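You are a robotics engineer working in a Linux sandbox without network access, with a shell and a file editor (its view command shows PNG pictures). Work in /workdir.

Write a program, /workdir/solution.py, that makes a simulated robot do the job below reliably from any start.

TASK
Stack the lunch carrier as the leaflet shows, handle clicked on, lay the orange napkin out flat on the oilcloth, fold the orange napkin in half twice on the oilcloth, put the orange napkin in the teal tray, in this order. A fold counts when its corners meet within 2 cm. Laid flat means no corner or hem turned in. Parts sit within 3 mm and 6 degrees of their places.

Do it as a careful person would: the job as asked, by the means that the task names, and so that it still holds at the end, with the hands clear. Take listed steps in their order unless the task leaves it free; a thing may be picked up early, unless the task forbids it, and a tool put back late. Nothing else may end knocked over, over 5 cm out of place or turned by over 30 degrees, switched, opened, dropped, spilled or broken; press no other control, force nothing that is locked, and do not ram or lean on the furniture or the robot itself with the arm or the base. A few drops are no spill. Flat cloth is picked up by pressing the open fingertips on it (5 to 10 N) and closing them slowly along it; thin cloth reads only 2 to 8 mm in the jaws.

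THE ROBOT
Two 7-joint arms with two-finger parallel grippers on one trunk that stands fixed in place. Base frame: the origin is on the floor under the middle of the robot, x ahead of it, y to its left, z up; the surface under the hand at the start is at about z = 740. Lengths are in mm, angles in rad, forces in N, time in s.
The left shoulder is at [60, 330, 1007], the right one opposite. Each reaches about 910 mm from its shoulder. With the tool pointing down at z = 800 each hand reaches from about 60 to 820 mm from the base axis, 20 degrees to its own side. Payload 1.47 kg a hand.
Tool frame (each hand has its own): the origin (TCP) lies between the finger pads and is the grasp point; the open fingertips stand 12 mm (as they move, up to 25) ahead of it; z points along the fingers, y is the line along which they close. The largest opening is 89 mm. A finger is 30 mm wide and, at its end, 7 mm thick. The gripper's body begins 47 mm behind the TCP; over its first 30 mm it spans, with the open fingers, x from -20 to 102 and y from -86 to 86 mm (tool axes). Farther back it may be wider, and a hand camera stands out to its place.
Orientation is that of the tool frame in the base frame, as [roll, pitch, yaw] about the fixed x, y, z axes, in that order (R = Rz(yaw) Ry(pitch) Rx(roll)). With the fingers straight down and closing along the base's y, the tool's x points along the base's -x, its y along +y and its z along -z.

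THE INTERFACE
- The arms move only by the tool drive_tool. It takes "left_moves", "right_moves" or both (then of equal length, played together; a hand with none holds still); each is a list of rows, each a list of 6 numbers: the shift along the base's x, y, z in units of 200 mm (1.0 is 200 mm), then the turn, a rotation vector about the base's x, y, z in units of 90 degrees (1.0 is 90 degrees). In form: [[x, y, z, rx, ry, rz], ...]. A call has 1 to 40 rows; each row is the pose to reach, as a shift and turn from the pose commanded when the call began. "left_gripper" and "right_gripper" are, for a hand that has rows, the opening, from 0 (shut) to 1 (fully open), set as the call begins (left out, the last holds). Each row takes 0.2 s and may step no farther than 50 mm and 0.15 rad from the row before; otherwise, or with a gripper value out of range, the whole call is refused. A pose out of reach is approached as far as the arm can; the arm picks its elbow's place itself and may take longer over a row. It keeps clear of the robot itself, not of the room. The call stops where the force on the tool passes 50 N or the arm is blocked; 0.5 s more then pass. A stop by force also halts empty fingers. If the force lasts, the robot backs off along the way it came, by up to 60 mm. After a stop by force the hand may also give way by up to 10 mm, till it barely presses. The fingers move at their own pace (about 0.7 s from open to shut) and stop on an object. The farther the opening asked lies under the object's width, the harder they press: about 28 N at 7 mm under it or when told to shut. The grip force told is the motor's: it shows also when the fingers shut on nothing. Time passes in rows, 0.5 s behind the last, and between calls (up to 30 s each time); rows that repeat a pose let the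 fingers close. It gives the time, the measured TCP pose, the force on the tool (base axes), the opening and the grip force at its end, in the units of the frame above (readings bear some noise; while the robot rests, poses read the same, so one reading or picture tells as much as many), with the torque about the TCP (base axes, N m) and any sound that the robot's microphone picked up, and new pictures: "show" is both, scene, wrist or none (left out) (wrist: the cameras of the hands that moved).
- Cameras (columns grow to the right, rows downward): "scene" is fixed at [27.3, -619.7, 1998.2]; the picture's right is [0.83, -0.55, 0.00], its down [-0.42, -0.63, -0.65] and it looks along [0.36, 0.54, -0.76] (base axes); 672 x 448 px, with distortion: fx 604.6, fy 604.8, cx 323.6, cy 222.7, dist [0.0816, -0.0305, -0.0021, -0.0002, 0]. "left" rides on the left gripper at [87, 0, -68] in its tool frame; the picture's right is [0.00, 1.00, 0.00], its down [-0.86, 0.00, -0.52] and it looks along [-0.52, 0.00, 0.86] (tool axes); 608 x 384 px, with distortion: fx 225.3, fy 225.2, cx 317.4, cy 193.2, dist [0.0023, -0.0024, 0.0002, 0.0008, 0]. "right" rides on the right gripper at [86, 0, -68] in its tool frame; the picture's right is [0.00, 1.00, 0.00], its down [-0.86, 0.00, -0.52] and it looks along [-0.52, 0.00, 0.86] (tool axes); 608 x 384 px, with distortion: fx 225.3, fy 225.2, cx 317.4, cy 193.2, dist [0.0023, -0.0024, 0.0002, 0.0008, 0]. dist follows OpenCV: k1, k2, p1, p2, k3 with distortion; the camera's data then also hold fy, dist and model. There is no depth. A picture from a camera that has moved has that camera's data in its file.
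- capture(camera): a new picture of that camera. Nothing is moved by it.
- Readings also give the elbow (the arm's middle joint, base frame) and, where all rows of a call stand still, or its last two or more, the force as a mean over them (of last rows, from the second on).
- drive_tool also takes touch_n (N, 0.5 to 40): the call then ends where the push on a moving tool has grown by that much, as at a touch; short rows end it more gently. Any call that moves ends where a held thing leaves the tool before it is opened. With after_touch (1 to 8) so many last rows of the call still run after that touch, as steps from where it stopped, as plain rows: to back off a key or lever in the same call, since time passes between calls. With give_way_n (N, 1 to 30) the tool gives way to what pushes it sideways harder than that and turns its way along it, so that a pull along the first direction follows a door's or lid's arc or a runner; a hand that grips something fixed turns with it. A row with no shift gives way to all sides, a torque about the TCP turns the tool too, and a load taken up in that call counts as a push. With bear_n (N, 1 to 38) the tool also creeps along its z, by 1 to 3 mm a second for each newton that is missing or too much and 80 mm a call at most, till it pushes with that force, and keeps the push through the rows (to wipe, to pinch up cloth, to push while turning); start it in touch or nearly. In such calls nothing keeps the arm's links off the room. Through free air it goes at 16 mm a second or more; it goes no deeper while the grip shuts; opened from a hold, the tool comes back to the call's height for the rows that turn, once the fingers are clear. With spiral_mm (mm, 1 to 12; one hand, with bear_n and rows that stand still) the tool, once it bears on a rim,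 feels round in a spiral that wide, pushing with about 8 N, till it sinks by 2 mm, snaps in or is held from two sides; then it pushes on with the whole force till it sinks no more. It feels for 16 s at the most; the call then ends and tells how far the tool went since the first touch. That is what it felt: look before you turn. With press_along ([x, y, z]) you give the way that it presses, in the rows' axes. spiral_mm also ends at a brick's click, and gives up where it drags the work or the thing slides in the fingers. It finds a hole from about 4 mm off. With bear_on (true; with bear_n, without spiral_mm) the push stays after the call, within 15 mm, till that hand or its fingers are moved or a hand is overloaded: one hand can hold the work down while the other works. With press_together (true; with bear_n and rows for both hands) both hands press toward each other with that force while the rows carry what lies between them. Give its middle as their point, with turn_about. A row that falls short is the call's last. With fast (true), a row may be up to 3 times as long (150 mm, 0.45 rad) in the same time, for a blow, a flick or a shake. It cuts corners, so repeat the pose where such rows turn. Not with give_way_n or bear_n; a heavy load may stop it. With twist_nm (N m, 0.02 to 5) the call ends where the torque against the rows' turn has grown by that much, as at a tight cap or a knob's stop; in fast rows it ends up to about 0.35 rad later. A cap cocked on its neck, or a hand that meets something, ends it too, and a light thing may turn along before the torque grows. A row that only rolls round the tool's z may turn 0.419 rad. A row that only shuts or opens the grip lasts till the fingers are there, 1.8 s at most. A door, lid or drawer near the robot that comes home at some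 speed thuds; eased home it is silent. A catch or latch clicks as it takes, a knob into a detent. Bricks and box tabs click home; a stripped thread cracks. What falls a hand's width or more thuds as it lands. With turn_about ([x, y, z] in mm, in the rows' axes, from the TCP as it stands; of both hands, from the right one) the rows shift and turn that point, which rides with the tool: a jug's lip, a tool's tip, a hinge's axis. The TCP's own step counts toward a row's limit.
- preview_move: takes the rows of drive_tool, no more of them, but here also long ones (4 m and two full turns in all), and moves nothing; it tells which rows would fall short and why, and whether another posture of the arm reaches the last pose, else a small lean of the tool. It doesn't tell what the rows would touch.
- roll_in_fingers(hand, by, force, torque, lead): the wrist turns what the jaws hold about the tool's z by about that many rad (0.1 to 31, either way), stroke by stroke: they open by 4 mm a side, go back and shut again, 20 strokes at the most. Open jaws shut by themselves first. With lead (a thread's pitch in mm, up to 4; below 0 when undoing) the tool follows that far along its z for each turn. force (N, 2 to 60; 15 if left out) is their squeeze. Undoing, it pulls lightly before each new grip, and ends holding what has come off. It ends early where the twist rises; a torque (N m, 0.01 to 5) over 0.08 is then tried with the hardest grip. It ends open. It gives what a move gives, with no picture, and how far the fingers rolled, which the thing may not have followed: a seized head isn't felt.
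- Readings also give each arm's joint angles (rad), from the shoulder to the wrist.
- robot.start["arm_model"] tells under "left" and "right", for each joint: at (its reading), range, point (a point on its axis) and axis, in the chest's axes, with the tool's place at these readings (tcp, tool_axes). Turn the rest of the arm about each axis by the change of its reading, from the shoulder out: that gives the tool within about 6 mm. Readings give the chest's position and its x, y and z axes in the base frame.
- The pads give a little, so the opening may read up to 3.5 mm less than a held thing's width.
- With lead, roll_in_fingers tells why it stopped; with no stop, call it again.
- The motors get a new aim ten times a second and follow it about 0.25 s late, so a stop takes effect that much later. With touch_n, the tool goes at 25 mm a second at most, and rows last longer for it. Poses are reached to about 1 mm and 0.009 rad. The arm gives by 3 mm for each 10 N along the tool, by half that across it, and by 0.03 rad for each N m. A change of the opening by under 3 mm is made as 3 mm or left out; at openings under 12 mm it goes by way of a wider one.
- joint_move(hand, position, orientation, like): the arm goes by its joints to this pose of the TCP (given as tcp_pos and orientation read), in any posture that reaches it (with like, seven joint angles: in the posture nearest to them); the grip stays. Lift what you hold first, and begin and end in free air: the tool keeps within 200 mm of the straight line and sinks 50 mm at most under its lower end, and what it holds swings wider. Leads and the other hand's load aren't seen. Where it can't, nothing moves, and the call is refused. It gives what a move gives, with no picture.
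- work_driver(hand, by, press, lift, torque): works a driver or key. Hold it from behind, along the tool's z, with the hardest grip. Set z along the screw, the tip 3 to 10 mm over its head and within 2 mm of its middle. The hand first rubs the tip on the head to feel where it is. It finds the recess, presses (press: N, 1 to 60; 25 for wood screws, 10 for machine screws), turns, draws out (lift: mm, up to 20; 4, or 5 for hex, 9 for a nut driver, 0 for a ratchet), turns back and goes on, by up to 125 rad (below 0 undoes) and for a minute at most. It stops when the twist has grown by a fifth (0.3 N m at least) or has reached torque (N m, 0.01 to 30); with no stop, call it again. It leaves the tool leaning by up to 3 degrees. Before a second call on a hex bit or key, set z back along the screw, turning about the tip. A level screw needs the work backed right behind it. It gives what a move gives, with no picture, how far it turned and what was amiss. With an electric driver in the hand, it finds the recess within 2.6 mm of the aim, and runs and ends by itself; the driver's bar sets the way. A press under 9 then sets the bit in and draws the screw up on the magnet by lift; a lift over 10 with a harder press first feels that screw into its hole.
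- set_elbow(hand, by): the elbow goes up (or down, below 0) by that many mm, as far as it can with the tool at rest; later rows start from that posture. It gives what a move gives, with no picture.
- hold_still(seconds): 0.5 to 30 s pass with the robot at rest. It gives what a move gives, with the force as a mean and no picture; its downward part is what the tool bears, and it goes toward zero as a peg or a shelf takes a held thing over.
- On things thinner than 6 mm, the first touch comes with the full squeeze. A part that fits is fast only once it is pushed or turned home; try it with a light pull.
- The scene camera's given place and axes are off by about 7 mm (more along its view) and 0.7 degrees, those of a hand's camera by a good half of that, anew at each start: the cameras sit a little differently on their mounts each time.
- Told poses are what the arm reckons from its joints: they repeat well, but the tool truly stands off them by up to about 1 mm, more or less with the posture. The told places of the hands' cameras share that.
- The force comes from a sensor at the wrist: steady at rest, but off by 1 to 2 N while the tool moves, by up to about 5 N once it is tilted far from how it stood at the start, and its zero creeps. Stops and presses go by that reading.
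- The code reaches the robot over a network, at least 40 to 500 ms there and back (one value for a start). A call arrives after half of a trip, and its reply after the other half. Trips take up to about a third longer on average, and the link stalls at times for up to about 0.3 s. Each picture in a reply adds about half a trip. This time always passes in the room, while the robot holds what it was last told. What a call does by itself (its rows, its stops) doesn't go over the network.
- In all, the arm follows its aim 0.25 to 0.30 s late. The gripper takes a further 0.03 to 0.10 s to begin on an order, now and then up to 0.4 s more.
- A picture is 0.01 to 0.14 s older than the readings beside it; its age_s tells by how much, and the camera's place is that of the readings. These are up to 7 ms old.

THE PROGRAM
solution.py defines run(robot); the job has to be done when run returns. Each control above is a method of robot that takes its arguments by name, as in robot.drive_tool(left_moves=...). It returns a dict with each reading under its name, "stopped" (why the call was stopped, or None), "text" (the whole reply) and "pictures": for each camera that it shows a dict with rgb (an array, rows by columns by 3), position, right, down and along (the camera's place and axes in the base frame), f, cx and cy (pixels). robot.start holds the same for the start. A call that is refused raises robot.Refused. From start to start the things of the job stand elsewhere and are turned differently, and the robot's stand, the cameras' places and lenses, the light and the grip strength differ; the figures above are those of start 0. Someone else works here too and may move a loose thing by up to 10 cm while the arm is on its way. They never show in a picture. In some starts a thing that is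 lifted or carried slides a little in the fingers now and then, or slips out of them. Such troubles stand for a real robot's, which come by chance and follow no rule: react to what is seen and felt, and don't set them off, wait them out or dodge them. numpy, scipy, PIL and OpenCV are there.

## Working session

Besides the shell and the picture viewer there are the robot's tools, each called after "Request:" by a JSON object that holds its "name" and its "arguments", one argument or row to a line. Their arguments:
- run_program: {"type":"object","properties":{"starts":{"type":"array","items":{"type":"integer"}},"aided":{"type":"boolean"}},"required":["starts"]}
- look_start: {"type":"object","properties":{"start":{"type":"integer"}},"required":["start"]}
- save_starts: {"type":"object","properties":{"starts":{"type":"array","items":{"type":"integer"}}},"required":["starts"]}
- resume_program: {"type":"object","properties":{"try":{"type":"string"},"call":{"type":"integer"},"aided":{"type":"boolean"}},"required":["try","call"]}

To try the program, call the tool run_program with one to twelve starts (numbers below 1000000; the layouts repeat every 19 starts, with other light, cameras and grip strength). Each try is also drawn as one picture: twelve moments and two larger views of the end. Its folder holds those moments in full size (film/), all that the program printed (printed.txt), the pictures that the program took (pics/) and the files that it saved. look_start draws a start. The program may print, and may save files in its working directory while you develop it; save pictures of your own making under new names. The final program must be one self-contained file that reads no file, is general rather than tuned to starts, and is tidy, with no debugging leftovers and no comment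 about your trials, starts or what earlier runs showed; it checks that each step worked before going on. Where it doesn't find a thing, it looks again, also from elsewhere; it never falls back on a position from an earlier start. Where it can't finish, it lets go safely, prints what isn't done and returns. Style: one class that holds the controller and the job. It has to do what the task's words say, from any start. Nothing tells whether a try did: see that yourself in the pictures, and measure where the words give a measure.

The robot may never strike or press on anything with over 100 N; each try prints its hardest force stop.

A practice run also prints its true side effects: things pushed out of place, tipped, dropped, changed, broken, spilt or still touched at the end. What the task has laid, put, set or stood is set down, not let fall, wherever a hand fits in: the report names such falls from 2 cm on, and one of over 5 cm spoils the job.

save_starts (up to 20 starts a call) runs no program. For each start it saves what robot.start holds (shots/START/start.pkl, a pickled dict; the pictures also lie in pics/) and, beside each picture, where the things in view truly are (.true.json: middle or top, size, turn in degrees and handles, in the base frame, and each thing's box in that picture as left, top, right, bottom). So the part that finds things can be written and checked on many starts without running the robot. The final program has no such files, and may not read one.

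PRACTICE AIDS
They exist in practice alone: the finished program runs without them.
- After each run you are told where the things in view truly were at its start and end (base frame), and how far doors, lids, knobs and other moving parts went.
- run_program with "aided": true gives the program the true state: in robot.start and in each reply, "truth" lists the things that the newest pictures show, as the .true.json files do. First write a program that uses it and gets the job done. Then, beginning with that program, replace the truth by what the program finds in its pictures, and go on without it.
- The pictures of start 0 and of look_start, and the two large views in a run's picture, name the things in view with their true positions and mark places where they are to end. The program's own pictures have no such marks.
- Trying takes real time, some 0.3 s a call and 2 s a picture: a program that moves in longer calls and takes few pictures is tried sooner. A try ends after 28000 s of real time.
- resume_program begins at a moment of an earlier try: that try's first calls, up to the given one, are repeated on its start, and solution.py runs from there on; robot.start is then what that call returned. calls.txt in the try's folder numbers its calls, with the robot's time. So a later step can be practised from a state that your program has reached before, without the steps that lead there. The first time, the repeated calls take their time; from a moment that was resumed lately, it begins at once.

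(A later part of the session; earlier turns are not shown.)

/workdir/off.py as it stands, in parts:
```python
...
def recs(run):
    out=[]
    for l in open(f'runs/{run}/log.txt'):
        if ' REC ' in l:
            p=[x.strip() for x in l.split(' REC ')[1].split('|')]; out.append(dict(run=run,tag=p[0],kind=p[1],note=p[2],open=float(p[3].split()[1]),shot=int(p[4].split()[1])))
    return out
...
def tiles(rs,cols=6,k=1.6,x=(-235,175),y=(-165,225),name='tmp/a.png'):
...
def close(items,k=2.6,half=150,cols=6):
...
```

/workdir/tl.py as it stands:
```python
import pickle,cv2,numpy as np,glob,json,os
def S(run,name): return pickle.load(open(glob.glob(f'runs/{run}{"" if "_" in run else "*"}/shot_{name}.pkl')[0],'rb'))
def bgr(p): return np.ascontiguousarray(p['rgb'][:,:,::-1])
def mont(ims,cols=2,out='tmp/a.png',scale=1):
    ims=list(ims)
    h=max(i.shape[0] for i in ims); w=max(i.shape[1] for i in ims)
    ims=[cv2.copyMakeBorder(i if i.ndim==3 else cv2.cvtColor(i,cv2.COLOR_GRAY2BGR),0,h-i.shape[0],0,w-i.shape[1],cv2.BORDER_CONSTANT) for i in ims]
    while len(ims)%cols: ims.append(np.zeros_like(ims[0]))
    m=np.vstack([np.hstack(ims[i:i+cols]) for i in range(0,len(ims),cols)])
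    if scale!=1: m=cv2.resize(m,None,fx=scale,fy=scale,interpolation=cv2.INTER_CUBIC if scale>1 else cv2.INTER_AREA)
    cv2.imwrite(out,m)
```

```bash
cd /workdir; for s in 42 46 47 48 49; do echo "== $s"; grep -E "REC|FOLD|SEEN|TROUBLE|CRASH" runs/048_start$s/log.txt | sed -e 's/  */ /g' | cut -c1-150 | grep -v "SEEN 0 share 0.[0-7]" | grep -v "REC.*can't get at" | uniq -f1 | head -48; done
```

```text
== 42
[308] REC 1 | single | l3.5/0 | open 0.29 top 791 sides [209, 65, 198, 30] | shot 40
[356] REC 2 | pair 160 | r7.6/0 l2.7/1 | open 0.35 top 779 sides [224, 107, 195, 138] | shot 42
[398] REC 3 | hem-1-20 162/0.7 c1 30,30 0,0 | r1.6/15 l2.7/9 | open 0.55 top 767 sides [228, 141, 177, 265] | shot 44
[444] REC 4 | hem-1-20 243/0.8 c1 30,30 0,0 | r1.9/15 l1.9/15 | open 0.88 top 768 sides [294, 299, 297, 225] | shot 46
[454] SEEN 0 share 0.90 flaw None [298.8 272.6 301.3 307.4] shot 47
[497] REC 5 | hem+1-20 297/1.0 c1 70,30 90,0 | r3.5/45 l1.9/0 | open 0.8 top 761 sides [278, 268, 312, 239] | shot 48
[508] SEEN 0 share 0.82 flaw None [269.1 305. 230.4 311.9] shot 49
[543] REC 6 | hem-1-20 270/0.9 c2 30,30 0,0 | r2.7/0 l1.9/0 | open 0.86 top 766 sides [254, 309, 316, 294] | shot 50
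[554] SEEN 0 share 0.88 flaw None [316.5 260.6 284.7 310.5] shot 51
[593] REC 7 | hem+1-62 313/1.0 c1 70,30 90,0 | r3.5/45 l1.9/0 | open 0.84 top 759 sides [268, 300, 316, 232] | shot 52
[603] SEEN 0 share 0.86 flaw None [267.8 304.4 256.8 310.1] shot 53
[642] REC 8 | hem-1-20 268/0.9 c2 30,30 0,0 | r4.9/0 l1.9/5 | open 0.83 top 767 sides [268, 280, 316, 260] | shot 54
[653] SEEN 0 share 0.84 flaw None [311.7 263.6 274.5 282.3] shot 55
[697] REC 9 | hem+1-78 278/0.7 c2 30,30 90,0 | r1.9/46 l1.9/1 | open 0.84 top 760 sides [302, 278, 314, 253] | shot 56
[708] SEEN 0 share 0.86 flaw None [277.1 280.9 264.4 316.9] shot 57
[724] REC 10 | slide | | open 0.84 top 761 sides [298, 285, 310, 253] | shot 58
[727] SEEN 0 share 0.86 flaw None [272.8 278. 273. 310.2] shot 58
[760] REC 11 | hem-1-20 278/1.0 c2 30,30 0,0 | r3.5/0 l1.9/0 | open 0.89 top 762 sides [303, 306, 309, 252] | shot 59
[774] SEEN 0 share 0.91 flaw None [273. 303.2 287.7 306.6] shot 60
[814] REC 12 | hem+1-20 302/1.0 c1 45,30 90,0 | r2.7/40 l1.9/0 | open 0.89 top 764 sides [287, 288, 313, 253] | shot 61
[825] SEEN 0 share 0.90 flaw None [275.2 306. 272. 312.4] shot 62
[859] REC 13 | hem-1-20 282/1.0 c2 30,30 0,0 | r1.9/0 l2.4/0 | open 0.87 top 756 sides [279, 289, 316, 269] | shot 63
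[869] SEEN 0 share 0.88 flaw None [275.5 294.1 270.9 311.4] shot 64
[908] REC 14 | hem+1-78 275/1.0 c2 30,30 90,0 | r2.4/35 l1.9/1 | open 0.84 top 760 sides [284, 291, 313, 227] | shot 65
[919] SEEN 0 share 0.86 flaw None [266.9 308.6 257.3 310.8] shot 66
[935] REC 15 | slide | | open 0.87 top 757 sides [281, 301, 311, 248] | shot 67
[938] SEEN 0 share 0.89 flaw None [270.8 302.8 272. 312.1] shot 67
[973] REC 16 | hem-1-20 277/1.0 c2 30,30 0,0 | r1.9/0 l1.9/0 | open 0.86 top 757 sides [282, 290, 313, 253] | shot 68
[982] SEEN 0 share 0.88 flaw None [270.9 301.7 272.2 309.1] shot 69
[1018] REC 17 | hem-1-20 279/1.0 c2 30,30 0,0 | r2.7/0 l1.9/0 | open 0.87 top 757 sides [251, 292, 311, 257] | shot 70
[1028] SEEN 0 share 0.89 flaw None [306.3 281.8 300.9 272.4] shot 71
[1072] REC 18 | hem+1-20 274/1.0 c1 30,30 90,0 | r1.9/45 l1.9/0 | open 0.86 top 761 sides [275, 284, 314, 256] | shot 72
[1081] SEEN 0 share 0.87 flaw None [278.5 298.3 260.4 311.1] shot 73
[1118] REC 19 | hem-1-20 283/1.0 c2 30,30 0,0 | r4.1/0 l1.9/1 | open 0.88 top 759 sides [278, 294, 314, 253] | shot 74
[1128] SEEN 0 share 0.90 flaw None [280.4 308. 270.7 306.1] shot 75
[1171] REC 20 | hem+1-20 268/1.0 c1 30,30 90,0 | r2.7/45 l1.9/0 | open 0.83 top 767 sides [269, 281, 314, 254] | shot 76
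[1184] SEEN 0 share 0.85 flaw None [275.4 303.2 256.6 296.6] shot 77
[1216] REC 21 | hem-1-20 284/1.0 c2 30,30 0,0 | r2.7/0 l1.9/0 | open 0.88 top 758 sides [268, 294, 315, 252] | shot 78
[1225] SEEN 0 share 0.89 flaw None [304.7 279. 308.1 270.2] shot 79
[1269] REC 22 | hem+1-20 272/1.0 c1 30,30 90,0 | r1.9/45 l2.4/0 | open 0.91 top 766 sides [256, 286, 314, 312] | shot 80
[1280] SEEN 0 share 0.92 flaw None [317.4 289.6 278.9 311.8] shot 81
[1313] REC 23 | hem-1-20 315/1.0 c2 30,30 0,0 | r2.7/0 l1.9/0 | open 0.97 top 767 sides [294, 292, 313, 315] | shot 82
[1323] SEEN 1 share 0.99 flaw 3.9 [316.5 307.5 297.6 305.8] shot 83
== 46
[312] REC 1 | single | l8.8/0 | open 0.36 top 786 sides [67, 164, 164, 173] | shot 39
[357] REC 2 | hem+1-62 220/0.5 c1 30,30 0,0 | r1.7/5 l6.1/5 | open 0.46 top 767 sides [101, 213, 114, 222] | shot 40
[404] REC 3 | hem-1-20 179/0.9 c1 30,30 0,0 | r2.1/15 l3.1/5 | open 0.64 top 780 sides [310, 131, 292, 231] | shot 41
[454] REC 4 | hem-1-20 310/1.0 c2 30,30 0,0 | r2.1/25 l2.3/1 | open 0.99 top 752 sides [316, 310, 312, 304] | shot 42
[465] SEEN 1 share 1.00 flaw 3.0 [305.8 306.6 309.8 311.9] shot 43
[503] FOLD fold_first r2.7/0 l2.1/0 d [6,10,307,313,315,321] top 766 open 0.5 [[-111,146,2],[-88,-166,4],[-81,-173,1],[-109,140,1]]
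[512] SEEN 2 share 0.51 flaw None [157.2 319.7 150.8 310.8] shot 44
[512] TROUBLE the hands can't get at the napkin
[512] FOLD fold_second !the hands can't get at the napkin d [6,10,307,313,315,321] top 766 open 0.5 [[-111,146,2],[-88,-166,4],[-81,-173,1],[-109,140,
[516] SEEN 2 share 0.50 flaw None [156.8 319.8 151. 311.2] shot 45
[516] TROUBLE the hands can't get at the napkin
[516] FOLD fold_second !the hands can't get at the napkin d [6,10,307,313,315,321] top 766 open 0.5 [[-111,146,2],[-88,-166,4],[-81,-173,1],[-109,140,
[520] SEEN 2 share 0.50 flaw None [157. 320.1 150.8 311. ] shot 46
[520] TROUBLE the hands can't get at the napkin
[520] FOLD fold_second !the hands can't get at the napkin d [6,10,307,313,315,321] top 766 open 0.5 [[-111,146,2],[-88,-166,4],[-81,-173,1],[-109,140,
[524] SEEN 2 share 0.50 flaw None [156.4 320.1 151.3 311.1] shot 47
[561] REC 1 | hem-1-20 321/1.0 c2 30,30 0,0 | r2.1/0 l2.1/0 | open 0.99 top 746 sides [312, 315, 311, 313] | shot 48
[572] SEEN 1 share 1.01 flaw 1.8 [315.6 310.9 308.1 307.8] shot 49
[610] FOLD fold_first r2.1/0 l2.1/1 d [6,13,306,313,315,322] top 769 open 0.5 [[-112,146,2],[-87,-165,4],[-76,-173,1],[-111,140,1]]
[618] SEEN 2 share 0.51 flaw None [157.9 319. 152.9 313.4] shot 50
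[618] TROUBLE the hands can't get at the napkin
[618] FOLD fold_second !the hands can't get at the napkin d [6,13,306,313,315,322] top 769 open 0.5 [[-112,146,2],[-87,-165,4],[-76,-173,1],[-111,140,
[622] SEEN 2 share 0.51 flaw None [158.8 319.4 150.4 312.7] shot 51
[622] TROUBLE the hands can't get at the napkin
[622] FOLD fold_second !the hands can't get at the napkin d [6,13,306,313,315,322] top 769 open 0.5 [[-112,146,2],[-87,-165,4],[-76,-173,1],[-111,140,
[625] SEEN 2 share 0.51 flaw None [158.7 319.5 150.5 312.6] shot 52
[625] TROUBLE the hands can't get at the napkin
[625] FOLD fold_second !the hands can't get at the napkin d [6,13,306,313,315,322] top 769 open 0.5 [[-112,146,2],[-87,-165,4],[-76,-173,1],[-111,140,
[629] SEEN 2 share 0.51 flaw None [158.7 319.3 150.3 312.7] shot 53
[665] REC 1 | hem-1-20 318/1.0 c2 30,30 0,0 | r2.3/0 l2.3/0 | open 0.44 top 760 sides [311, 11, 300, 20] | shot 54
[709] REC 2 | single | l2.3/0 | open 0.24 top 790 sides [145, 51, 87, 198] | shot 56
[746] TROUBLE the napkin couldn't be laid down as planned
[746] REC 3 | single | l1.7/0 !the napkin couldn't be laid down as planned | open 0.26 top 788 sides [151, 51, 87, 195] | shot 57
[786] REC 4 | single | l5.2/0 | open 0.3 top 783 sides [101, 127, 215, 147] | shot 58
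[834] REC 5 | pair 151 | r2.7/0 l4.0/0 | open 0.37 top 776 sides [200, 167, 174, 134] | shot 59
[882] REC 6 | hem-1-45 157/1.0 c0 30,30 0,0 | r3.1/25 l3.1/25 | open 0.35 top 779 sides [155, 159, 281, 256] | shot 61
[941] REC 7 | hem+1-45 196/0.4 c1 30,30 0,0 | r4.4/15 l4.8/25 | open 0.53 top 777 sides [137, 289, 254, 164] | shot 63
[1002] REC 8 | hem+1-78 303/1.0 c2 30,30 0,90 | r2.1/10 l2.1/40 | open 0.94 top 763 sides [304, 273, 298, 307] | shot 65
[1014] SEEN 0 share 0.97 flaw None [299.2 313.1 314.4 291.3] shot 66
[1057] REC 9 | hem+1-45 311/1.0 c2 30,30 0,0 | r2.7/10 l2.1/10 | open 0.98 top 752 sides [306, 303, 309, 315] | shot 67
[1068] SEEN 0 share 1.01 flaw 2.9 [313.9 304.7 310.1 307.5] shot 68
[1084] REC 10 | slide | | open 0.98 top 752 sides [308, 300, 308, 310] | shot 69
[1087] SEEN 1 share 1.00 flaw 3.2 [314.2 305.5 304.8 310.4] shot 69
[1130] FOLD fold_first r2.3/0 l2.3/0 d [8,12,307,310,314,317] top 752 open 0.49 [[-106,-160,1],[-110,153,1],[-106,156,12],[-111,-153,1]]
[1138] SEEN 2 share 0.51 flaw None [154.3 315.6 153.9 307.4] shot 70
[1138] TROUBLE the hands can't get at the napkin
[1138] FOLD fold_second !the hands can't get at the napkin d [8,12,307,310,314,317] top 752 open 0.49 [[-106,-160,1],[-110,153,1],[-106,156,12],[-111,
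[1142] SEEN 2 share 0.51 flaw None [154.2 315.8 154.9 307.2] shot 71
== 47
[280] REC 1 | single | l5.2/0 | open 0.24 top 787 sides [143, 61, 240, 140] | shot 39
[315] REC 2 | single | l3.2/0 | open 0.41 top 784 sides [210, 106, 304, 183] | shot 40
[356] REC 3 | hem+1-110 317/0.2 c0 30,45 0,0 | r10.4/10 l4.3/1 | open 0.91 top 754 sides [305, 293, 300, 307] | shot 41
[367] SEEN 0 share 0.91 flaw None [308.3 272.3 309.5 286.3] shot 42
[386] REC 4 | slide | | open 0.97 top 756 sides [304, 309, 307, 303] | shot 43
[389] SEEN 1 share 0.98 flaw 5.2 [300.1 312.5 311.2 297.1] shot 43
[425] FOLD fold_first r2.3/0 l2.0/0 d [3,4,310,311,313,315] top 753 open 0.51 [[-145,160,3],[-99,-146,2],[-96,-149,1],[-142,162,2]]
[433] SEEN 2 share 0.51 flaw None [153.1 311.1 155.1 310.2] shot 44
[480] FOLD fold_second l2.3/25 d [34,45,50,54,95,95] top 768 open 0.3 [[-155,-42,1],[-128,-20,1],[-180,-4,1],[-200,41,1]]
[525] REC 1 | single | l2.0/0 | open 0.29 top 780 sides [222, 42, 113, 75] | shot 46
[569] REC 2 | pair 171 | r2.9/15 l4.9/1 | open 0.3 top 775 sides [280, 41, 223, 80] | shot 47
[622] REC 3 | pair 195 | r8.8/5 l12.8/1 | open 0.28 top 777 sides [280, 37, 239, 50] | shot 48
[674] REC 4 | pair 188 | r1.6/5 l5.2/1 | open 0.68 top 774 sides [279, 253, 307, 129] | shot 50
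[723] REC 5 | hem-1-45 259/0.9 c1 30,30 90,90 | r3.6/45 l8.8/0 | open 0.76 top 768 sides [256, 196, 280, 278] | shot 52
[779] REC 6 | hem+1-62 280/1.0 c2 30,30 90,0 | r2.3/10 l2.9/19 | open 0.88 top 765 sides [290, 262, 313, 311] | shot 53
[791] SEEN 0 share 0.92 flaw None [ 26.7 449.9 357.9 316.1] shot 54
[829] REC 7 | hem-1-20 266/0.9 c2 30,30 0,0 | r2.3/0 l2.3/5 | open 0.89 top 761 sides [274, 288, 308, 312] | shot 55
[840] SEEN 0 share 0.92 flaw None [277.4 280.8 320. 307.2] shot 55
[881] REC 8 | hem-1-45 310/1.0 c2 30,30 90,90 | r2.9/40 l2.0/1 | open 0.93 top 766 sides [281, 301, 310, 310] | shot 56
[890] SEEN 0 share 0.95 flaw None [309.4 302.1 304.9 287.9] shot 56
[925] REC 9 | hem-1-20 305/1.0 c2 30,30 0,0 | r3.6/0 l2.3/0 | open 0.95 top 754 sides [290, 298, 313, 306] | shot 57
[934] SEEN 0 share 0.97 flaw 24.0 [302.3 309.1 303.7 304.6] shot 57
[979] REC 10 | hem+1-20 296/0.8 c2 30,30 90,0 | r2.0/5 l2.0/20 | open 0.89 top 758 sides [244, 292, 313, 310] | shot 58
[988] SEEN 0 share 0.91 flaw None [310. 319.3 301.6 250.9] shot 58
[1034] REC 11 | hem+1-78 312/1.0 c2 30,30 90,0 | r2.9/10 l2.0/15 | open 0.97 top 751 sides [303, 305, 307, 299] | shot 59
[1046] SEEN 0 share 1.00 flaw 24.0 [306.5 311.9 301.9 313.8] shot 60
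[1063] REC 12 | slide | | open 0.96 top 751 sides [298, 301, 308, 309] | shot 61
[1066] SEEN 0 share 0.98 flaw 24.0 [299.5 308.2 308.7 310.4] shot 61
[1111] REC 13 | hem+1-110 306/1.0 c2 30,30 0,0 | r3.6/20 l2.0/1 | open 0.88 top 756 sides [306, 278, 306, 293] | shot 62
[1120] SEEN 0 share 0.88 flaw None [309.7 252. 304.9 287.5] shot 62
[1139] REC 14 | slide | | open 0.94 top 757 sides [302, 287, 307, 313] | shot 63
[1141] SEEN 0 share 0.96 flaw None [306.7 282.7 306.8 314.6] shot 63
[1177] REC 15 | hem-1-20 303/1.0 c2 30,30 0,0 | r2.0/0 l2.0/0 | open 0.97 top 756 sides [293, 297, 311, 314] | shot 64
[1188] SEEN 0 share 0.99 flaw 24.0 [311.4 305.3 297. 312.4] shot 65
[1230] REC 16 | hem+1-110 302/1.0 c2 30,30 0,0 | r3.6/20 l2.0/0 | open 0.92 top 751 sides [287, 299, 292, 310] | shot 66
[1243] SEEN 0 share 0.92 flaw None [284.6 308.6 283.9 306.5] shot 67
[1262] REC 17 | slide | | open 1.0 top 749 sides [298, 300, 315, 310] | shot 68
[1265] SEEN 0 share 1.02 flaw 24.0 [306.7 314. 308.6 314. ] shot 68
[1308] REC 18 | hem+1-110 300/1.0 c2 30,30 90,0 | r2.0/46 l2.0/0 | open 0.93 top 754 sides [259, 292, 316, 311] | shot 69
[1320] SEEN 0 share 0.91 flaw None [311.6 254.3 297.2 316.4] shot 70
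== 48
[69] TROUBLE the right arm was stopped: stopped in row 7 (right hand): the held thing left the tool; the commanded pose is now the measured one
[336] REC 1 | single | l1.6/0 | open 0.46 top 769 sides [122, 269, 161, 270] | shot 43
[379] REC 2 | hem+1-110 174/0.2 c0 30,30 0,0 | r3.6/25 l5.2/20 | open 0.47 top 779 sides [115, 208, 150, 196] | shot 44
[416] TROUBLE the fingers didn't get a good hold of the napkin
[416] REC 3 | hem-1-20 169/0.7 c1 30,30 0,0 | r0.0/15 l2.4/15 !the fingers didn't get a good hold of the napkin | open 0.49 top 770 sides [119, 202, 1
[453] TROUBLE the fingers didn't get a good hold of the napkin
[453] REC 4 | pair 209 | r1.2/5 l2.8/5 !the fingers didn't get a good hold of the napkin | open 0.5 top 770 sides [115, 203, 173, 214] | shot 46
[488] TROUBLE the fingers didn't get a good hold of the napkin
[488] REC 5 | single | l1.2/0 !the fingers didn't get a good hold of the napkin | open 0.5 top 769 sides [120, 209, 168, 215] | shot 47
[542] REC 6 | pair 187 | r2.4/0 l2.4/0 | open 0.6 top 761 sides [254, 304, 294, 246] | shot 48
[590] REC 7 | hem-1-20 307/1.0 c2 30,30 0,0 | r3.6/5 l3.2/4 | open 0.95 top 752 sides [315, 309, 307, 306] | shot 50
[602] SEEN 1 share 0.99 flaw 4.1 [308.2 302. 304.6 309.2] shot 51
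[640] FOLD fold_first r2.4/0 l2.4/1 d [2,9,313,313,317,317] top 763 open 0.5 [[-109,159,1],[-109,159,3],[-96,-153,1],[-87,-157,1]]
[650] SEEN 2 share 0.51 flaw None [154.6 317.6 153.2 306.8] shot 52
[710] TROUBLE the napkin couldn't be laid down as planned
[710] FOLD fold_second l3.2/20 !the napkin couldn't be laid down as planned d [1,3,4,20,21,21] top 764 open 0.25 [[-101,-89,1],[-100,-87,4],[-81,-97,1
[724] SEEN 3 share 0.26 flaw None [147.5 169. 163.1 146.3] shot 53
[765] FOLD put_in_tray l4.0/20 d [6,8,9,9,13,17] top 767 open 0.27 [[235,241,5],[232,246,7],[236,254,6],[226,240,5]]
[768] SEEN 4 share 0.27 flaw None [155.4 158.8 161.5 163.9] shot 56
== 49
[153] TROUBLE the fingers didn't close on the lid
[347] REC 1 | single | l5.5/0 | open 0.18 top 989 sides [189, 202, 118, 145] | shot 45
[393] REC 2 | single | l2.9/0 | open 0.3 top 786 sides [90, 168, 103, 124] | shot 46
[446] REC 3 | single | l1.5/0 | open 0.3 top 776 sides [149, 89, 87, 81] | shot 47
[490] REC 4 | hem-1-20 196/0.4 c1 30,30 0,0 | r3.2/5 l4.8/19 | open 0.63 top 767 sides [132, 190, 309, 260] | shot 48
[547] REC 5 | hem+1-20 312/1.0 c2 45,30 90,0 | r3.2/20 l2.1/0 | open 0.95 top 756 sides [308, 312, 311, 281] | shot 50
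[558] SEEN 0 share 0.97 flaw 24.0 [302.7 307.5 298.3 309.4] shot 51
[604] REC 6 | hem+1-45 286/0.9 c2 30,30 0,0 | r2.1/10 l2.5/15 | open 0.95 top 756 sides [310, 309, 305, 276] | shot 52
[615] SEEN 0 share 0.98 flaw None [293.5 310.7 315.5 305.6] shot 53
[659] REC 7 | hem+1-45 311/1.0 c2 30,30 0,0 | r2.1/10 l2.1/4 | open 0.97 top 753 sides [307, 315, 314, 290] | shot 54
[672] SEEN 0 share 0.99 flaw 3.7 [304.8 307.8 316.7 301.5] shot 55
[689] REC 8 | slide | | open 0.98 top 750 sides [311, 313, 311, 295] | shot 56
[692] SEEN 1 share 0.99 flaw 4.2 [306.9 305. 311.9 307. ] shot 56
[735] FOLD fold_first r2.5/0 l2.1/0 d [4,8,310,314,314,318] top 752 open 0.51 [[-110,168,3],[-68,-143,1],[-68,-147,1],[-105,164,8]]
[744] SEEN 2 share 0.51 flaw None [152.9 318.2 156. 307.4] shot 57
[803] FOLD fold_second l5.1/25 d [11,14,17,19,28,36] top 759 open 0.27 [[-118,-61,4],[-100,-69,1],[-83,-72,1],[-107,-59,8]]
[815] SEEN 3 share 0.27 flaw None [155.2 164.9 167.2 150.5] shot 58
[856] FOLD put_in_tray l6.1/20 d [4,4,5,17,20,21] top 778 open 0.21 [[225,265,1],[225,269,1],[230,286,1],[221,268,2]]
[860] TROUBLE the hands can't get at the napkin
```

```bash
cd /workdir; python - <<'E'
from off import *
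close([('048_start38',56),('048_start40',52),('048_start41',46),('048_start43',51),('048_start39',61),('048_start43',63),('048_start44',51),('048_start48',53)],k=3.4,half=125,cols=4)
E
```

```text
(no output)
```

View /workdir/tmp/a.png

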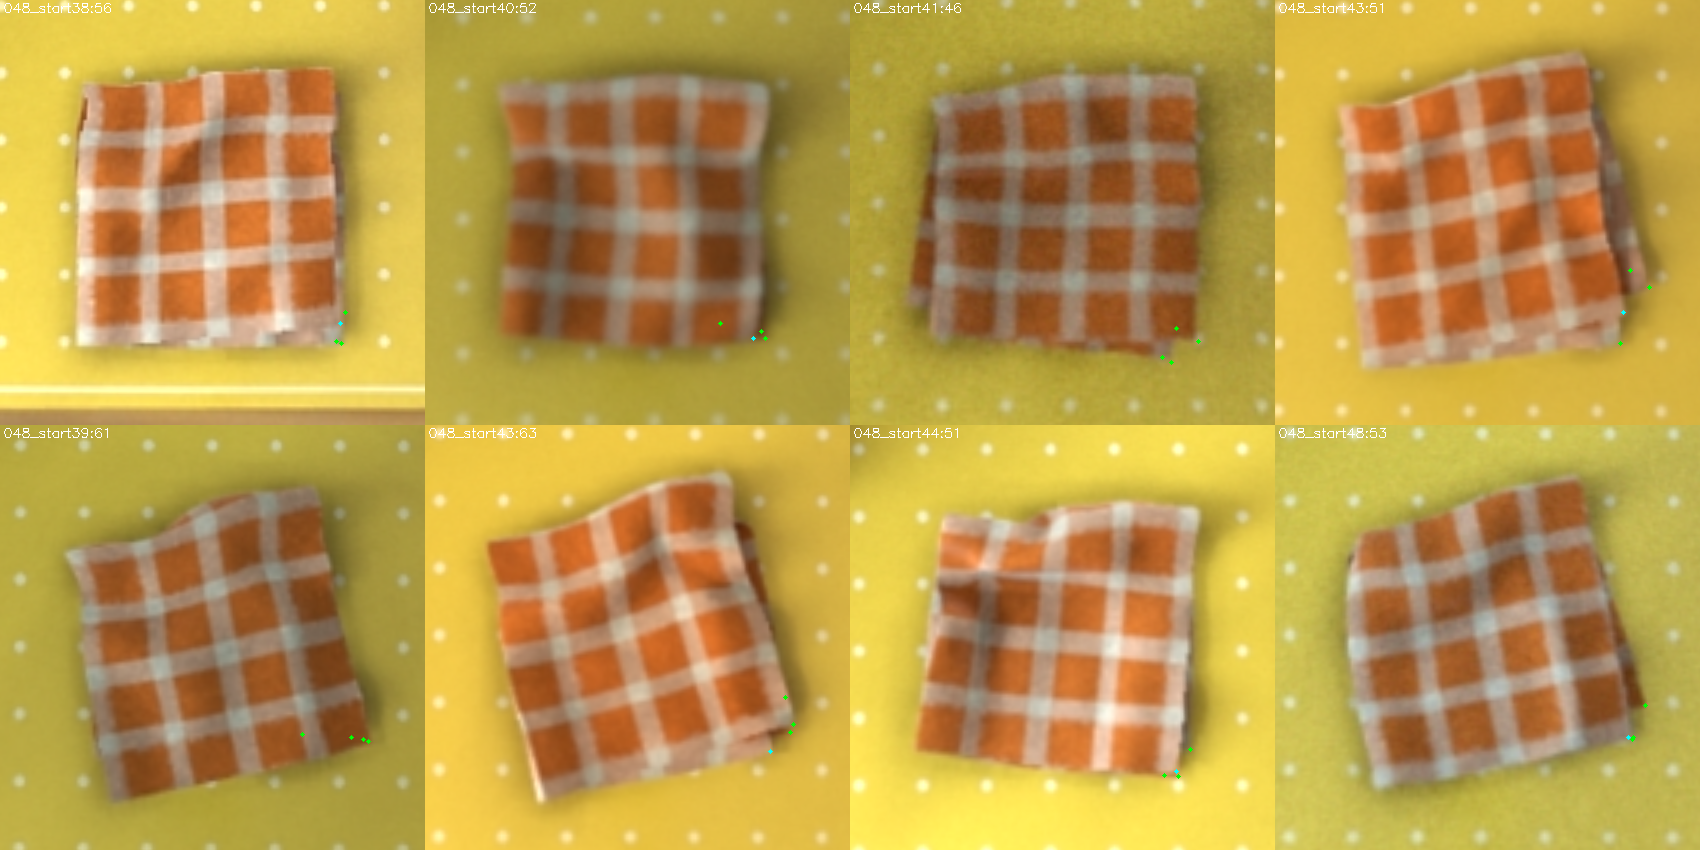

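```bash
cd /workdir; for d in runs/0{29,30,31,32,33,34,35,36,37,38,39,40,41,42,43,44,45,46,47}_*; do echo "== $d $(ls $d | tr '\n' ' ' | cut -c1-60)"; head -c 700 $d/printed.txt; done 2>&1 | cut -c1-220 | head -150; cat x_f2.py
```

```text
== runs/029_start6 calls.txt film film.png log.txt pics printed.txt shot_000.pk
[[493.3 143.7 742. ]
 [492.8 451.4 742. ]]
flat [[645,459,742],[341,450,743],[338,143,741],[650,152,743]] open 0.98 top 750 gaps 0.0 44.7
f1  r2.1/0 l2.1/0 d [4,11,308,311,316,319] top 756 open 0.5 [[-111,176,1],[-118,168,4],[-121,-142,1],[-118,-139,1]]
[[-123.4  171.6    0. ]
 [-123.4 -141.3    0. ]
 [  34.6 -144.8    0. ]
 [  29.9  167.8    0. ]]
FAIL the left hand didn't get a good hold of the napkin
== runs/030_start6 calls.txt film film.png log.txt pics printed.txt shot_000.pk
f1  r2.1/0 l2.1/0 d [10,20,307,311,316,322] top 760 open 0.5 [[139,58,1],[127,75,3],[-181,32,1],[-175,24,1]]
[313.  149.1 308.5 161.7]
f2  r2.1/5 l2.1/15 d [43,82,119,122,143,163] top 784 open 0.29 [[-109,-43,1],[-102,75,1],[-145,73,1],[-189,-63,1]]
[135.9 179.6 175.1 179.8]
FAIL the fingers didn't get a good hold of the napkin
== runs/031_start6 calls.txt film film.png log.txt pics printed.txt shot_000.pk
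(-100, 45, 10, 40, 4, 'z765.7', 2.1)
(0, 45, 16, 40, 4, 'z765.3', 2.1)
(100, 45, 26, 40, 4, 'z764.9', 5.2)
(-100, -5, 3, 40, 4, 'z765.8', 2.1)
(0, -5, 10, 64, 6, 'z761.3', 10.1)
(100, -5, 10, 40, 2, 'z765.5', 4.0)
(-100, -50, 10, 40, 4, 'z765.6', 6.1)
(0, -50, 16, 40, 4, 'z765.4', 6.3)
(100, -50, 26, 40, 4, 'z765.3', 6.1)
== runs/032_start6 calls.txt film film.png log.txt pics printed.txt shot_000.pk
f2  r10.7/5 l4.4/15 d [22,27,30,41,42,49] top 775 open 0.28 [[-135,50,1],[-100,72,1],[-133,99,1],[-130,77,1]]
[162.5 169.3 157.9 169.9]
== runs/033_start6 calls.txt film film.png log.txt pics printed.txt shot_000.pk
up  r4.4/5 l2.1/15 | d [18,29,262,269,282,288] top 791 open 0.44 [[125,51,1],[103,70,3],[-156,37,1],[-161,19,1]]
hang  l3.1/15 d [12,13,25,26,28,32] top 950 open 0.09 [[-183,60,37],[-182,76,60],[-193,81,59],[-196,63,41]] 3.1 2.1
f2  d [20,31,32,40,50,54] top 781 open 0.24 [[-90,56,1],[-60,65,1],[-107,93,1],[-110,61,1]]
[172.4 152.4 153.5 141.1]
== runs/034_start6 calls.txt film film.png log.txt pics printed.txt shot_000.pk
pinch  l4.4/1 | d [4,12,234,236,244,246] top 772 open 0.39 [[-125,132,1],[-131,122,4],[-116,-111,5],[-116,-113,1]]
up  d [4,12,221,225,232,236] top 804 open 0.38 [[-132,124,1],[-137,113,4],[-120,-107,3],[-118,-111,1]] 2.3
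hang  d [14,14,24,25,37,38] top 919 open 0.09 [[-133,-78,24],[-130,-66,31],[-132,-102,22],[-125,-98,10]] 2.3
f2  d [15,21,22,30,36,52] top 776 open 0.26 [[-138,-34,1],[-141,-12,1],[-145,-48,1],[-129,-63,1]]
[169.4 157.1 161.9 156.5]
== runs/035_start6 calls.txt film film.png log.txt pics printed.txt shot_000.pk
[ -44.2 -143.1    0. ] [-46.8 170.    0. ] start  d [4,11,308,311,316,319] top 756 open 0.5 [[-111,176,1],[-118,168,4],[-121,-142,1],[-118,-139,1]]
pinch  l5.7/0 d [11,12,283,286,292,295] top 786 open 0.47 [[-112,172,1],[-119,163,4],[-101,-119,42],[-93,-117,33]]
up  d [11,12,267,268,277,277] top 808 open 0.45 [[-112,172,1],[-119,163,4],[-113,-97,64],[-101,-98,60]] 2.7
top  d [11,14,201,204,209,213] top 868 open 0.3 [[-112,172,1],[-119,163,4],[-111,1,128],[-99,0,120]] 2.7
end  d [10,13,66,68,73,76] top 781 open 0.25 [[-114,183,1],[-120,175,4],[-110,117,39],[-99,118,31]] 2.7
f2  d [10,17,20,27,29,34] top 769 open 0.25 [[-114,183,1],[-121,176,5],[-117,182,21],[-107,156,22]]
[154.2 157.  155.3 1== runs/036_start6 calls.txt film film.png log.txt pics printed.txt shot_000.pk
pinch  l4.0/0 d [1,11,275,276,283,284] top 766 open 0.41 [[-97,159,1],[-104,151,4],[-102,-124,1],[-101,-123,1]]
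up  d [9,10,21,24,29,32] top 947 open 0.1 [[-60,24,21],[-54,29,28],[-51,-2,29],[-50,5,24]] 3.6
hang  d [8,13,16,20,23,25] top 787 open 0.1 [[-265,74,-138],[-258,60,-133],[-283,66,-131],[-278,71,-136]] 3.1
end  d [5,7,9,12,15,16] top 770 open 0.23 [[-199,65,1],[-198,49,1],[-195,63,7],[-202,61,1]] 3.6
f2  d [5,5,8,12,16,16] top 768 open 0.25 [[-200,65,1],[-199,49,1],[-198,65,6],[-203,61,1]]
[158.6 154.5 152.6 143.1]
== runs/037_start0 calls.txt film film.png log.txt pics printed.txt shot_000.pk
flat@6 f1:7 f2:30 tray:194 7
== runs/037_start1 calls.txt film film.png log.txt pics printed.txt shot_000.pk
14
== runs/037_start11 calls.txt film film.png log.txt pics printed.txt shot_000.pk
15
== runs/037_start13 calls.txt film film.png log.txt pics printed.txt shot_000.pk
flat@11 f1:8 f2:49 0
== runs/037_start16 calls.txt film film.png log.txt pics printed.txt shot_000.pk
17
== runs/037_start2 calls.txt film film.png log.txt pics printed.txt shot_000.pk
17
== runs/037_start3 calls.txt film film.png log.txt pics printed.txt shot_000.pk
16
== runs/037_start4 calls.txt film film.png log.txt pics printed.txt shot_000.pk
15
== runs/037_start6 calls.txt film film.png log.txt pics printed.txt shot_000.pk
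flat@8 f1:11 f2:22 tray:179 6
== runs/037_start7 calls.txt film film.png log.txt pics printed.txt shot_000.pk
16
== runs/037_start8 calls.txt film film.png log.txt pics printed.txt shot_000.pk
flat@5 f1:24 f2:61 10
== runs/037_start9 calls.txt film film.png log.txt pics printed.txt shot_000.pk
19
== runs/038_start7 calls.txt film film.png log.txt pics printed.txt shot_000.pk
start [[680,403,741],[663,105,741],[366,93,741],[391,377,754]] open 0.96 top 754 gaps 0.0 45.0
(array([369.9, 394.6, 742. ]), array([ 0.7, -0.7, -0. ])) (array([674.6,  93.1, 742. ]), array([-0.7,  0.7, -0. ]))
act [[676,403,741],[663,105,741],[363,95,741],[370,402,760]] open 0.97 top 760 gaps 62.0 45.0
act [[676,403,741],[640,130,741],[363,95,741],[372,400,760]] open 0.96 top 761 gaps 65.7 45.0
None
== runs/039_start6 calls.txt film film.png log.txt pics printed.txt shot_000.pk
Traceback (most recent call last):
  File "solution.py", line 1958, in run
    c=j.see_napkin(); corners('before'); j.attempt(lambda:j.fold_second(j.corners(c))); print(j.gaps_between('f2'))
  File "solution.py", line 1646, in see_napkin
    cloth = self.cloth_in(self.look_down(target, height))
                          ~~~~~~~~~~~~~~^^^^^^^^^^^^^^^^
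  File "solution.py", line 1628, in look_down
    return self.look_at(LEFT, at_height(target, TABLE) - (height - 670) / 3 * X, hei== runs/040_start6 calls.txt film film.png log.txt pics printed.txt shot_000.pk
before [[6, 161, -1], [-1, 153, 2], [-4, -158, -1], [-1, -155, -1]] [  25.    5. -359.]
hang [[6, -2, -5], [15, 8, 4], [-14, -10, 2], [-7, 4, -1]] [   3.   46. -184.]
down [[0, -1, -1], [2, 6, -2], [2, -5, 5], [-3, 0, -1]] [-157.   46.  -27.]
f2  l3.6/0 d [3,6,6,7,8,9] top 766 open 0.26 [[-118,64,2],[-116,71,1],[-117,64,8],[-121,65,3]]
hang [[1, 2, -5], [9, 0, -10], [-8, 2, 14], [-3, -3, 0]] [  -1.   87. -123.]
down [[3, 1, -1], [8, 2, -2], [-3, 1, 6], [-8, -5, -2]] [-89.  86. -29.]
tray  l6.1/1 d [5,8,11,13,14,19] top 770 open 0.24 [[94,399,6],[99,399,5],[87,401,11],[80,394,5]]
== runs/041_start19 calls.txt film film.png log.txt pics printed.txt shot_000.pk
flat@9 f1:8 f2:29 tray:62 6
== runs/041_start20 calls.txt film film.png log.txt pics printed.txt shot_000.pk
22
== runs/041_start21 calls.txt film film.png log.txt pics printed.txt shot_000.pk
23
== runs/041_start23 calls.txt film film.png log.txt pics printed.txt shot_000.pk
20
== runs/041_start25 calls.txt film film.png log.txt pics printed.txt shot_000.pk
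flat@10 f1:8 f2:74 10
== runs/041_start26 calls.txt film film.png log.txt pics printed.txt shot_000.pk
14
== runs/041_start27 calls.txt film film.png log.txt pics printed.txt shot_000.pk
flat@5 f1:13 f2:108 crash RuntimeError("the napkin wasn't found") 7
== runs/041_start28 calls.txt film film.png log.txt pics printed.txt shot_000.pk
17
== runs/041_start30 calls.txt film film.png log.txt pics printed.txt shot_000.pk
17
== runs/041_start32 calls.txt film film.png log.txt pics printed.txt shot_000.pk
flat@17 f1:9 f2:168 0
== runs/041_start35 calls.txt film film.png log.txt pics printed.txt shot_000.pk
flat@12 f1:26 f2:133 0
== runs/041_start37 calls.txt film film.png log.txt pics printed.txt shot_000.pk
flat@6 f1:7 f2:148 flat@5 f1:8 f2:15 tray:68 1
== runs/042_start6 calls.txt film film.png log.txt pics printed.txt shot_000.pk
f2  !the right arm can't reach its goal: it found no way there; n d [4,11,308,311,316,319] top 756 open 0.5 [[-111,176,1],[-118,168,4],[-121,-142,1],[-118,-139,1]]
hang [[-9, 58, -2], [-6, 52, 2], [6, -58, 0], [8, -52, 0]] [   9.   -5. -208.] 2.1 43.3
down [[-5, 58, 18], [-3, 46, 13], [1, -57, -17], [6, -46, -15]] [-160.   -3.  -15.] 2.1 43.3
tray  l2.1/0 d [12,13,96,107,109,120] top 780 open 0.31 [[42,366,40],[44,354,35],[48,251,5],[53,262,6]]
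== runs/043_start6 calls.txt film film.png log.txt pics printed.txt shot_000.pk
f2  !the hands can't get at the napkin d [4,11,308,311,316,319] top 756 open 0.5 [[-111,176,1],[-118,168,4],[-121,-142,1],[-118,-139,1]]
down [[-4, 53, 15], [-2, 48, 10], [-4, -67, -13], [10, -34, -11]] [-158.   -6.  -17.] 2.1 44.3
tray  l2.1/0 d [8,36,84,91,117,123] top 778 open 0.28 [[44,359,34],[46,354,28],[44,239,6],[58,273,7]]
== runs/044_start6 calls.txt film film.png log.txt pics printed.txt shot_000.pk
tent [[8, 149, -1], [0, 141, 2], [-5, -146, -1], [-3, -143, -1]] [-102.    1.  -70.] 3.6 66.4
down [[-2, 2, 0], [1, -2, 3], [4, -4, -1], [-2, 4, -1]] [-117. -132.  -32.] 3.6 2.7
f2  l4.4/25 d [4,4,8,8,8,10] top 760 open 0.25 [[-120,-63,2],[-120,-66,5],[-113,-68,1],[-119,-59,1]]
down [[-17, 0, -1], [-17, -3, 2], [22, -4, -1], [11, 6, -1]] [-117.  -53.  -31.] 4.4 43.7
tray  l4.8/1 d [3,14,34,34,45,45] top 772 open 0.25 [[66,262,5],[66,259,6],[111,256,5],[100,265,5]]
== runs/045_start6 calls.txt film film.png log.txt pics printed.txt shot_000.pk
tray  !the hands can't get at the napkin d [4,4,8,8,8,10] top 760 open 0.25 [[-120,-63,2],[-120,-66,5],[-113,-68,1],[-119,-59,1]]
== runs/046_start6 calls.txt film film.png log.txt pics printed.txt shot_000.pk
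grip [[-2, 2, 0], [-3, -2, 3], [5, -4, -1], [-1, 4, -1]] [-138.  -79.  -24.] 4.8
hang [[-4, 2, -3], [-11, -1, 2], [10, -3, 1], [6, 1, 1]] [   3.  -55. -173.] 4.4
down [[-10, 2, 0], [-16, 1, 2], [22, -9, 0], [4, 5, 0]] [-126.  -54.  -30.] 4.4
tray  l4.8/20 d [5,16,21,22,34,39] top 772 open 0.25 [[66,262,5],[61,261,7],[99,251,5],[82,265,5]]
def run(robot):
    j=Dev(robot)
    for k,v in {**vars(LunchJob(robot)),**vars(j),**VAR}.items(): setattr(j,k,v)
    fs=j.follow_steps
    def corners(tag):
        j.scene(); c=np.array(j.T['orange napkin']['own_corners']); print(tag,(c-c.mean(0)).round().astype(int).tolist(),(c.mean(0)-j.pose(LEFT)[0]).round(),j.gap(LEFT),j.gap(RIGHT))
    def follow(steps,**o):
        r=fs(steps,**o)
        if o.get('rest')==8 or o.get('step')==12: corners('hang' if o.get('rest')==8 else 'down')
        return r
    j.follow_steps=follow; j.peek=lambda:(j.look(RIGHT),j.look(LEFT),corners('tent'))
    c=j.see_napkin(); j.attempt(lambda:j.fold_second(j.corners(c))); print(j.gaps_between('f2'))
    c=j.see_napkin()
    if c.mask.sum()*4>0.36*310**2: return
    j.attempt(lambda:j.put_in_tray(j.corners(c))); print(j.gaps_between('tray')); j.look_down(j.tray[0],1050)
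VAR=dict(aside=25,inset=25,hover=8,wide=66,tent=45,tray_gap=40,tray_inset=-14,tray_corner=False)
```

```bash
cd /workdir; python - <<'E'
from off import *
rs=recs('048_start42')[3:15]+recs('048_start47')[9:21]
tiles(rs,cols=6,k=1.45)
E
```

```text
(no output)
```

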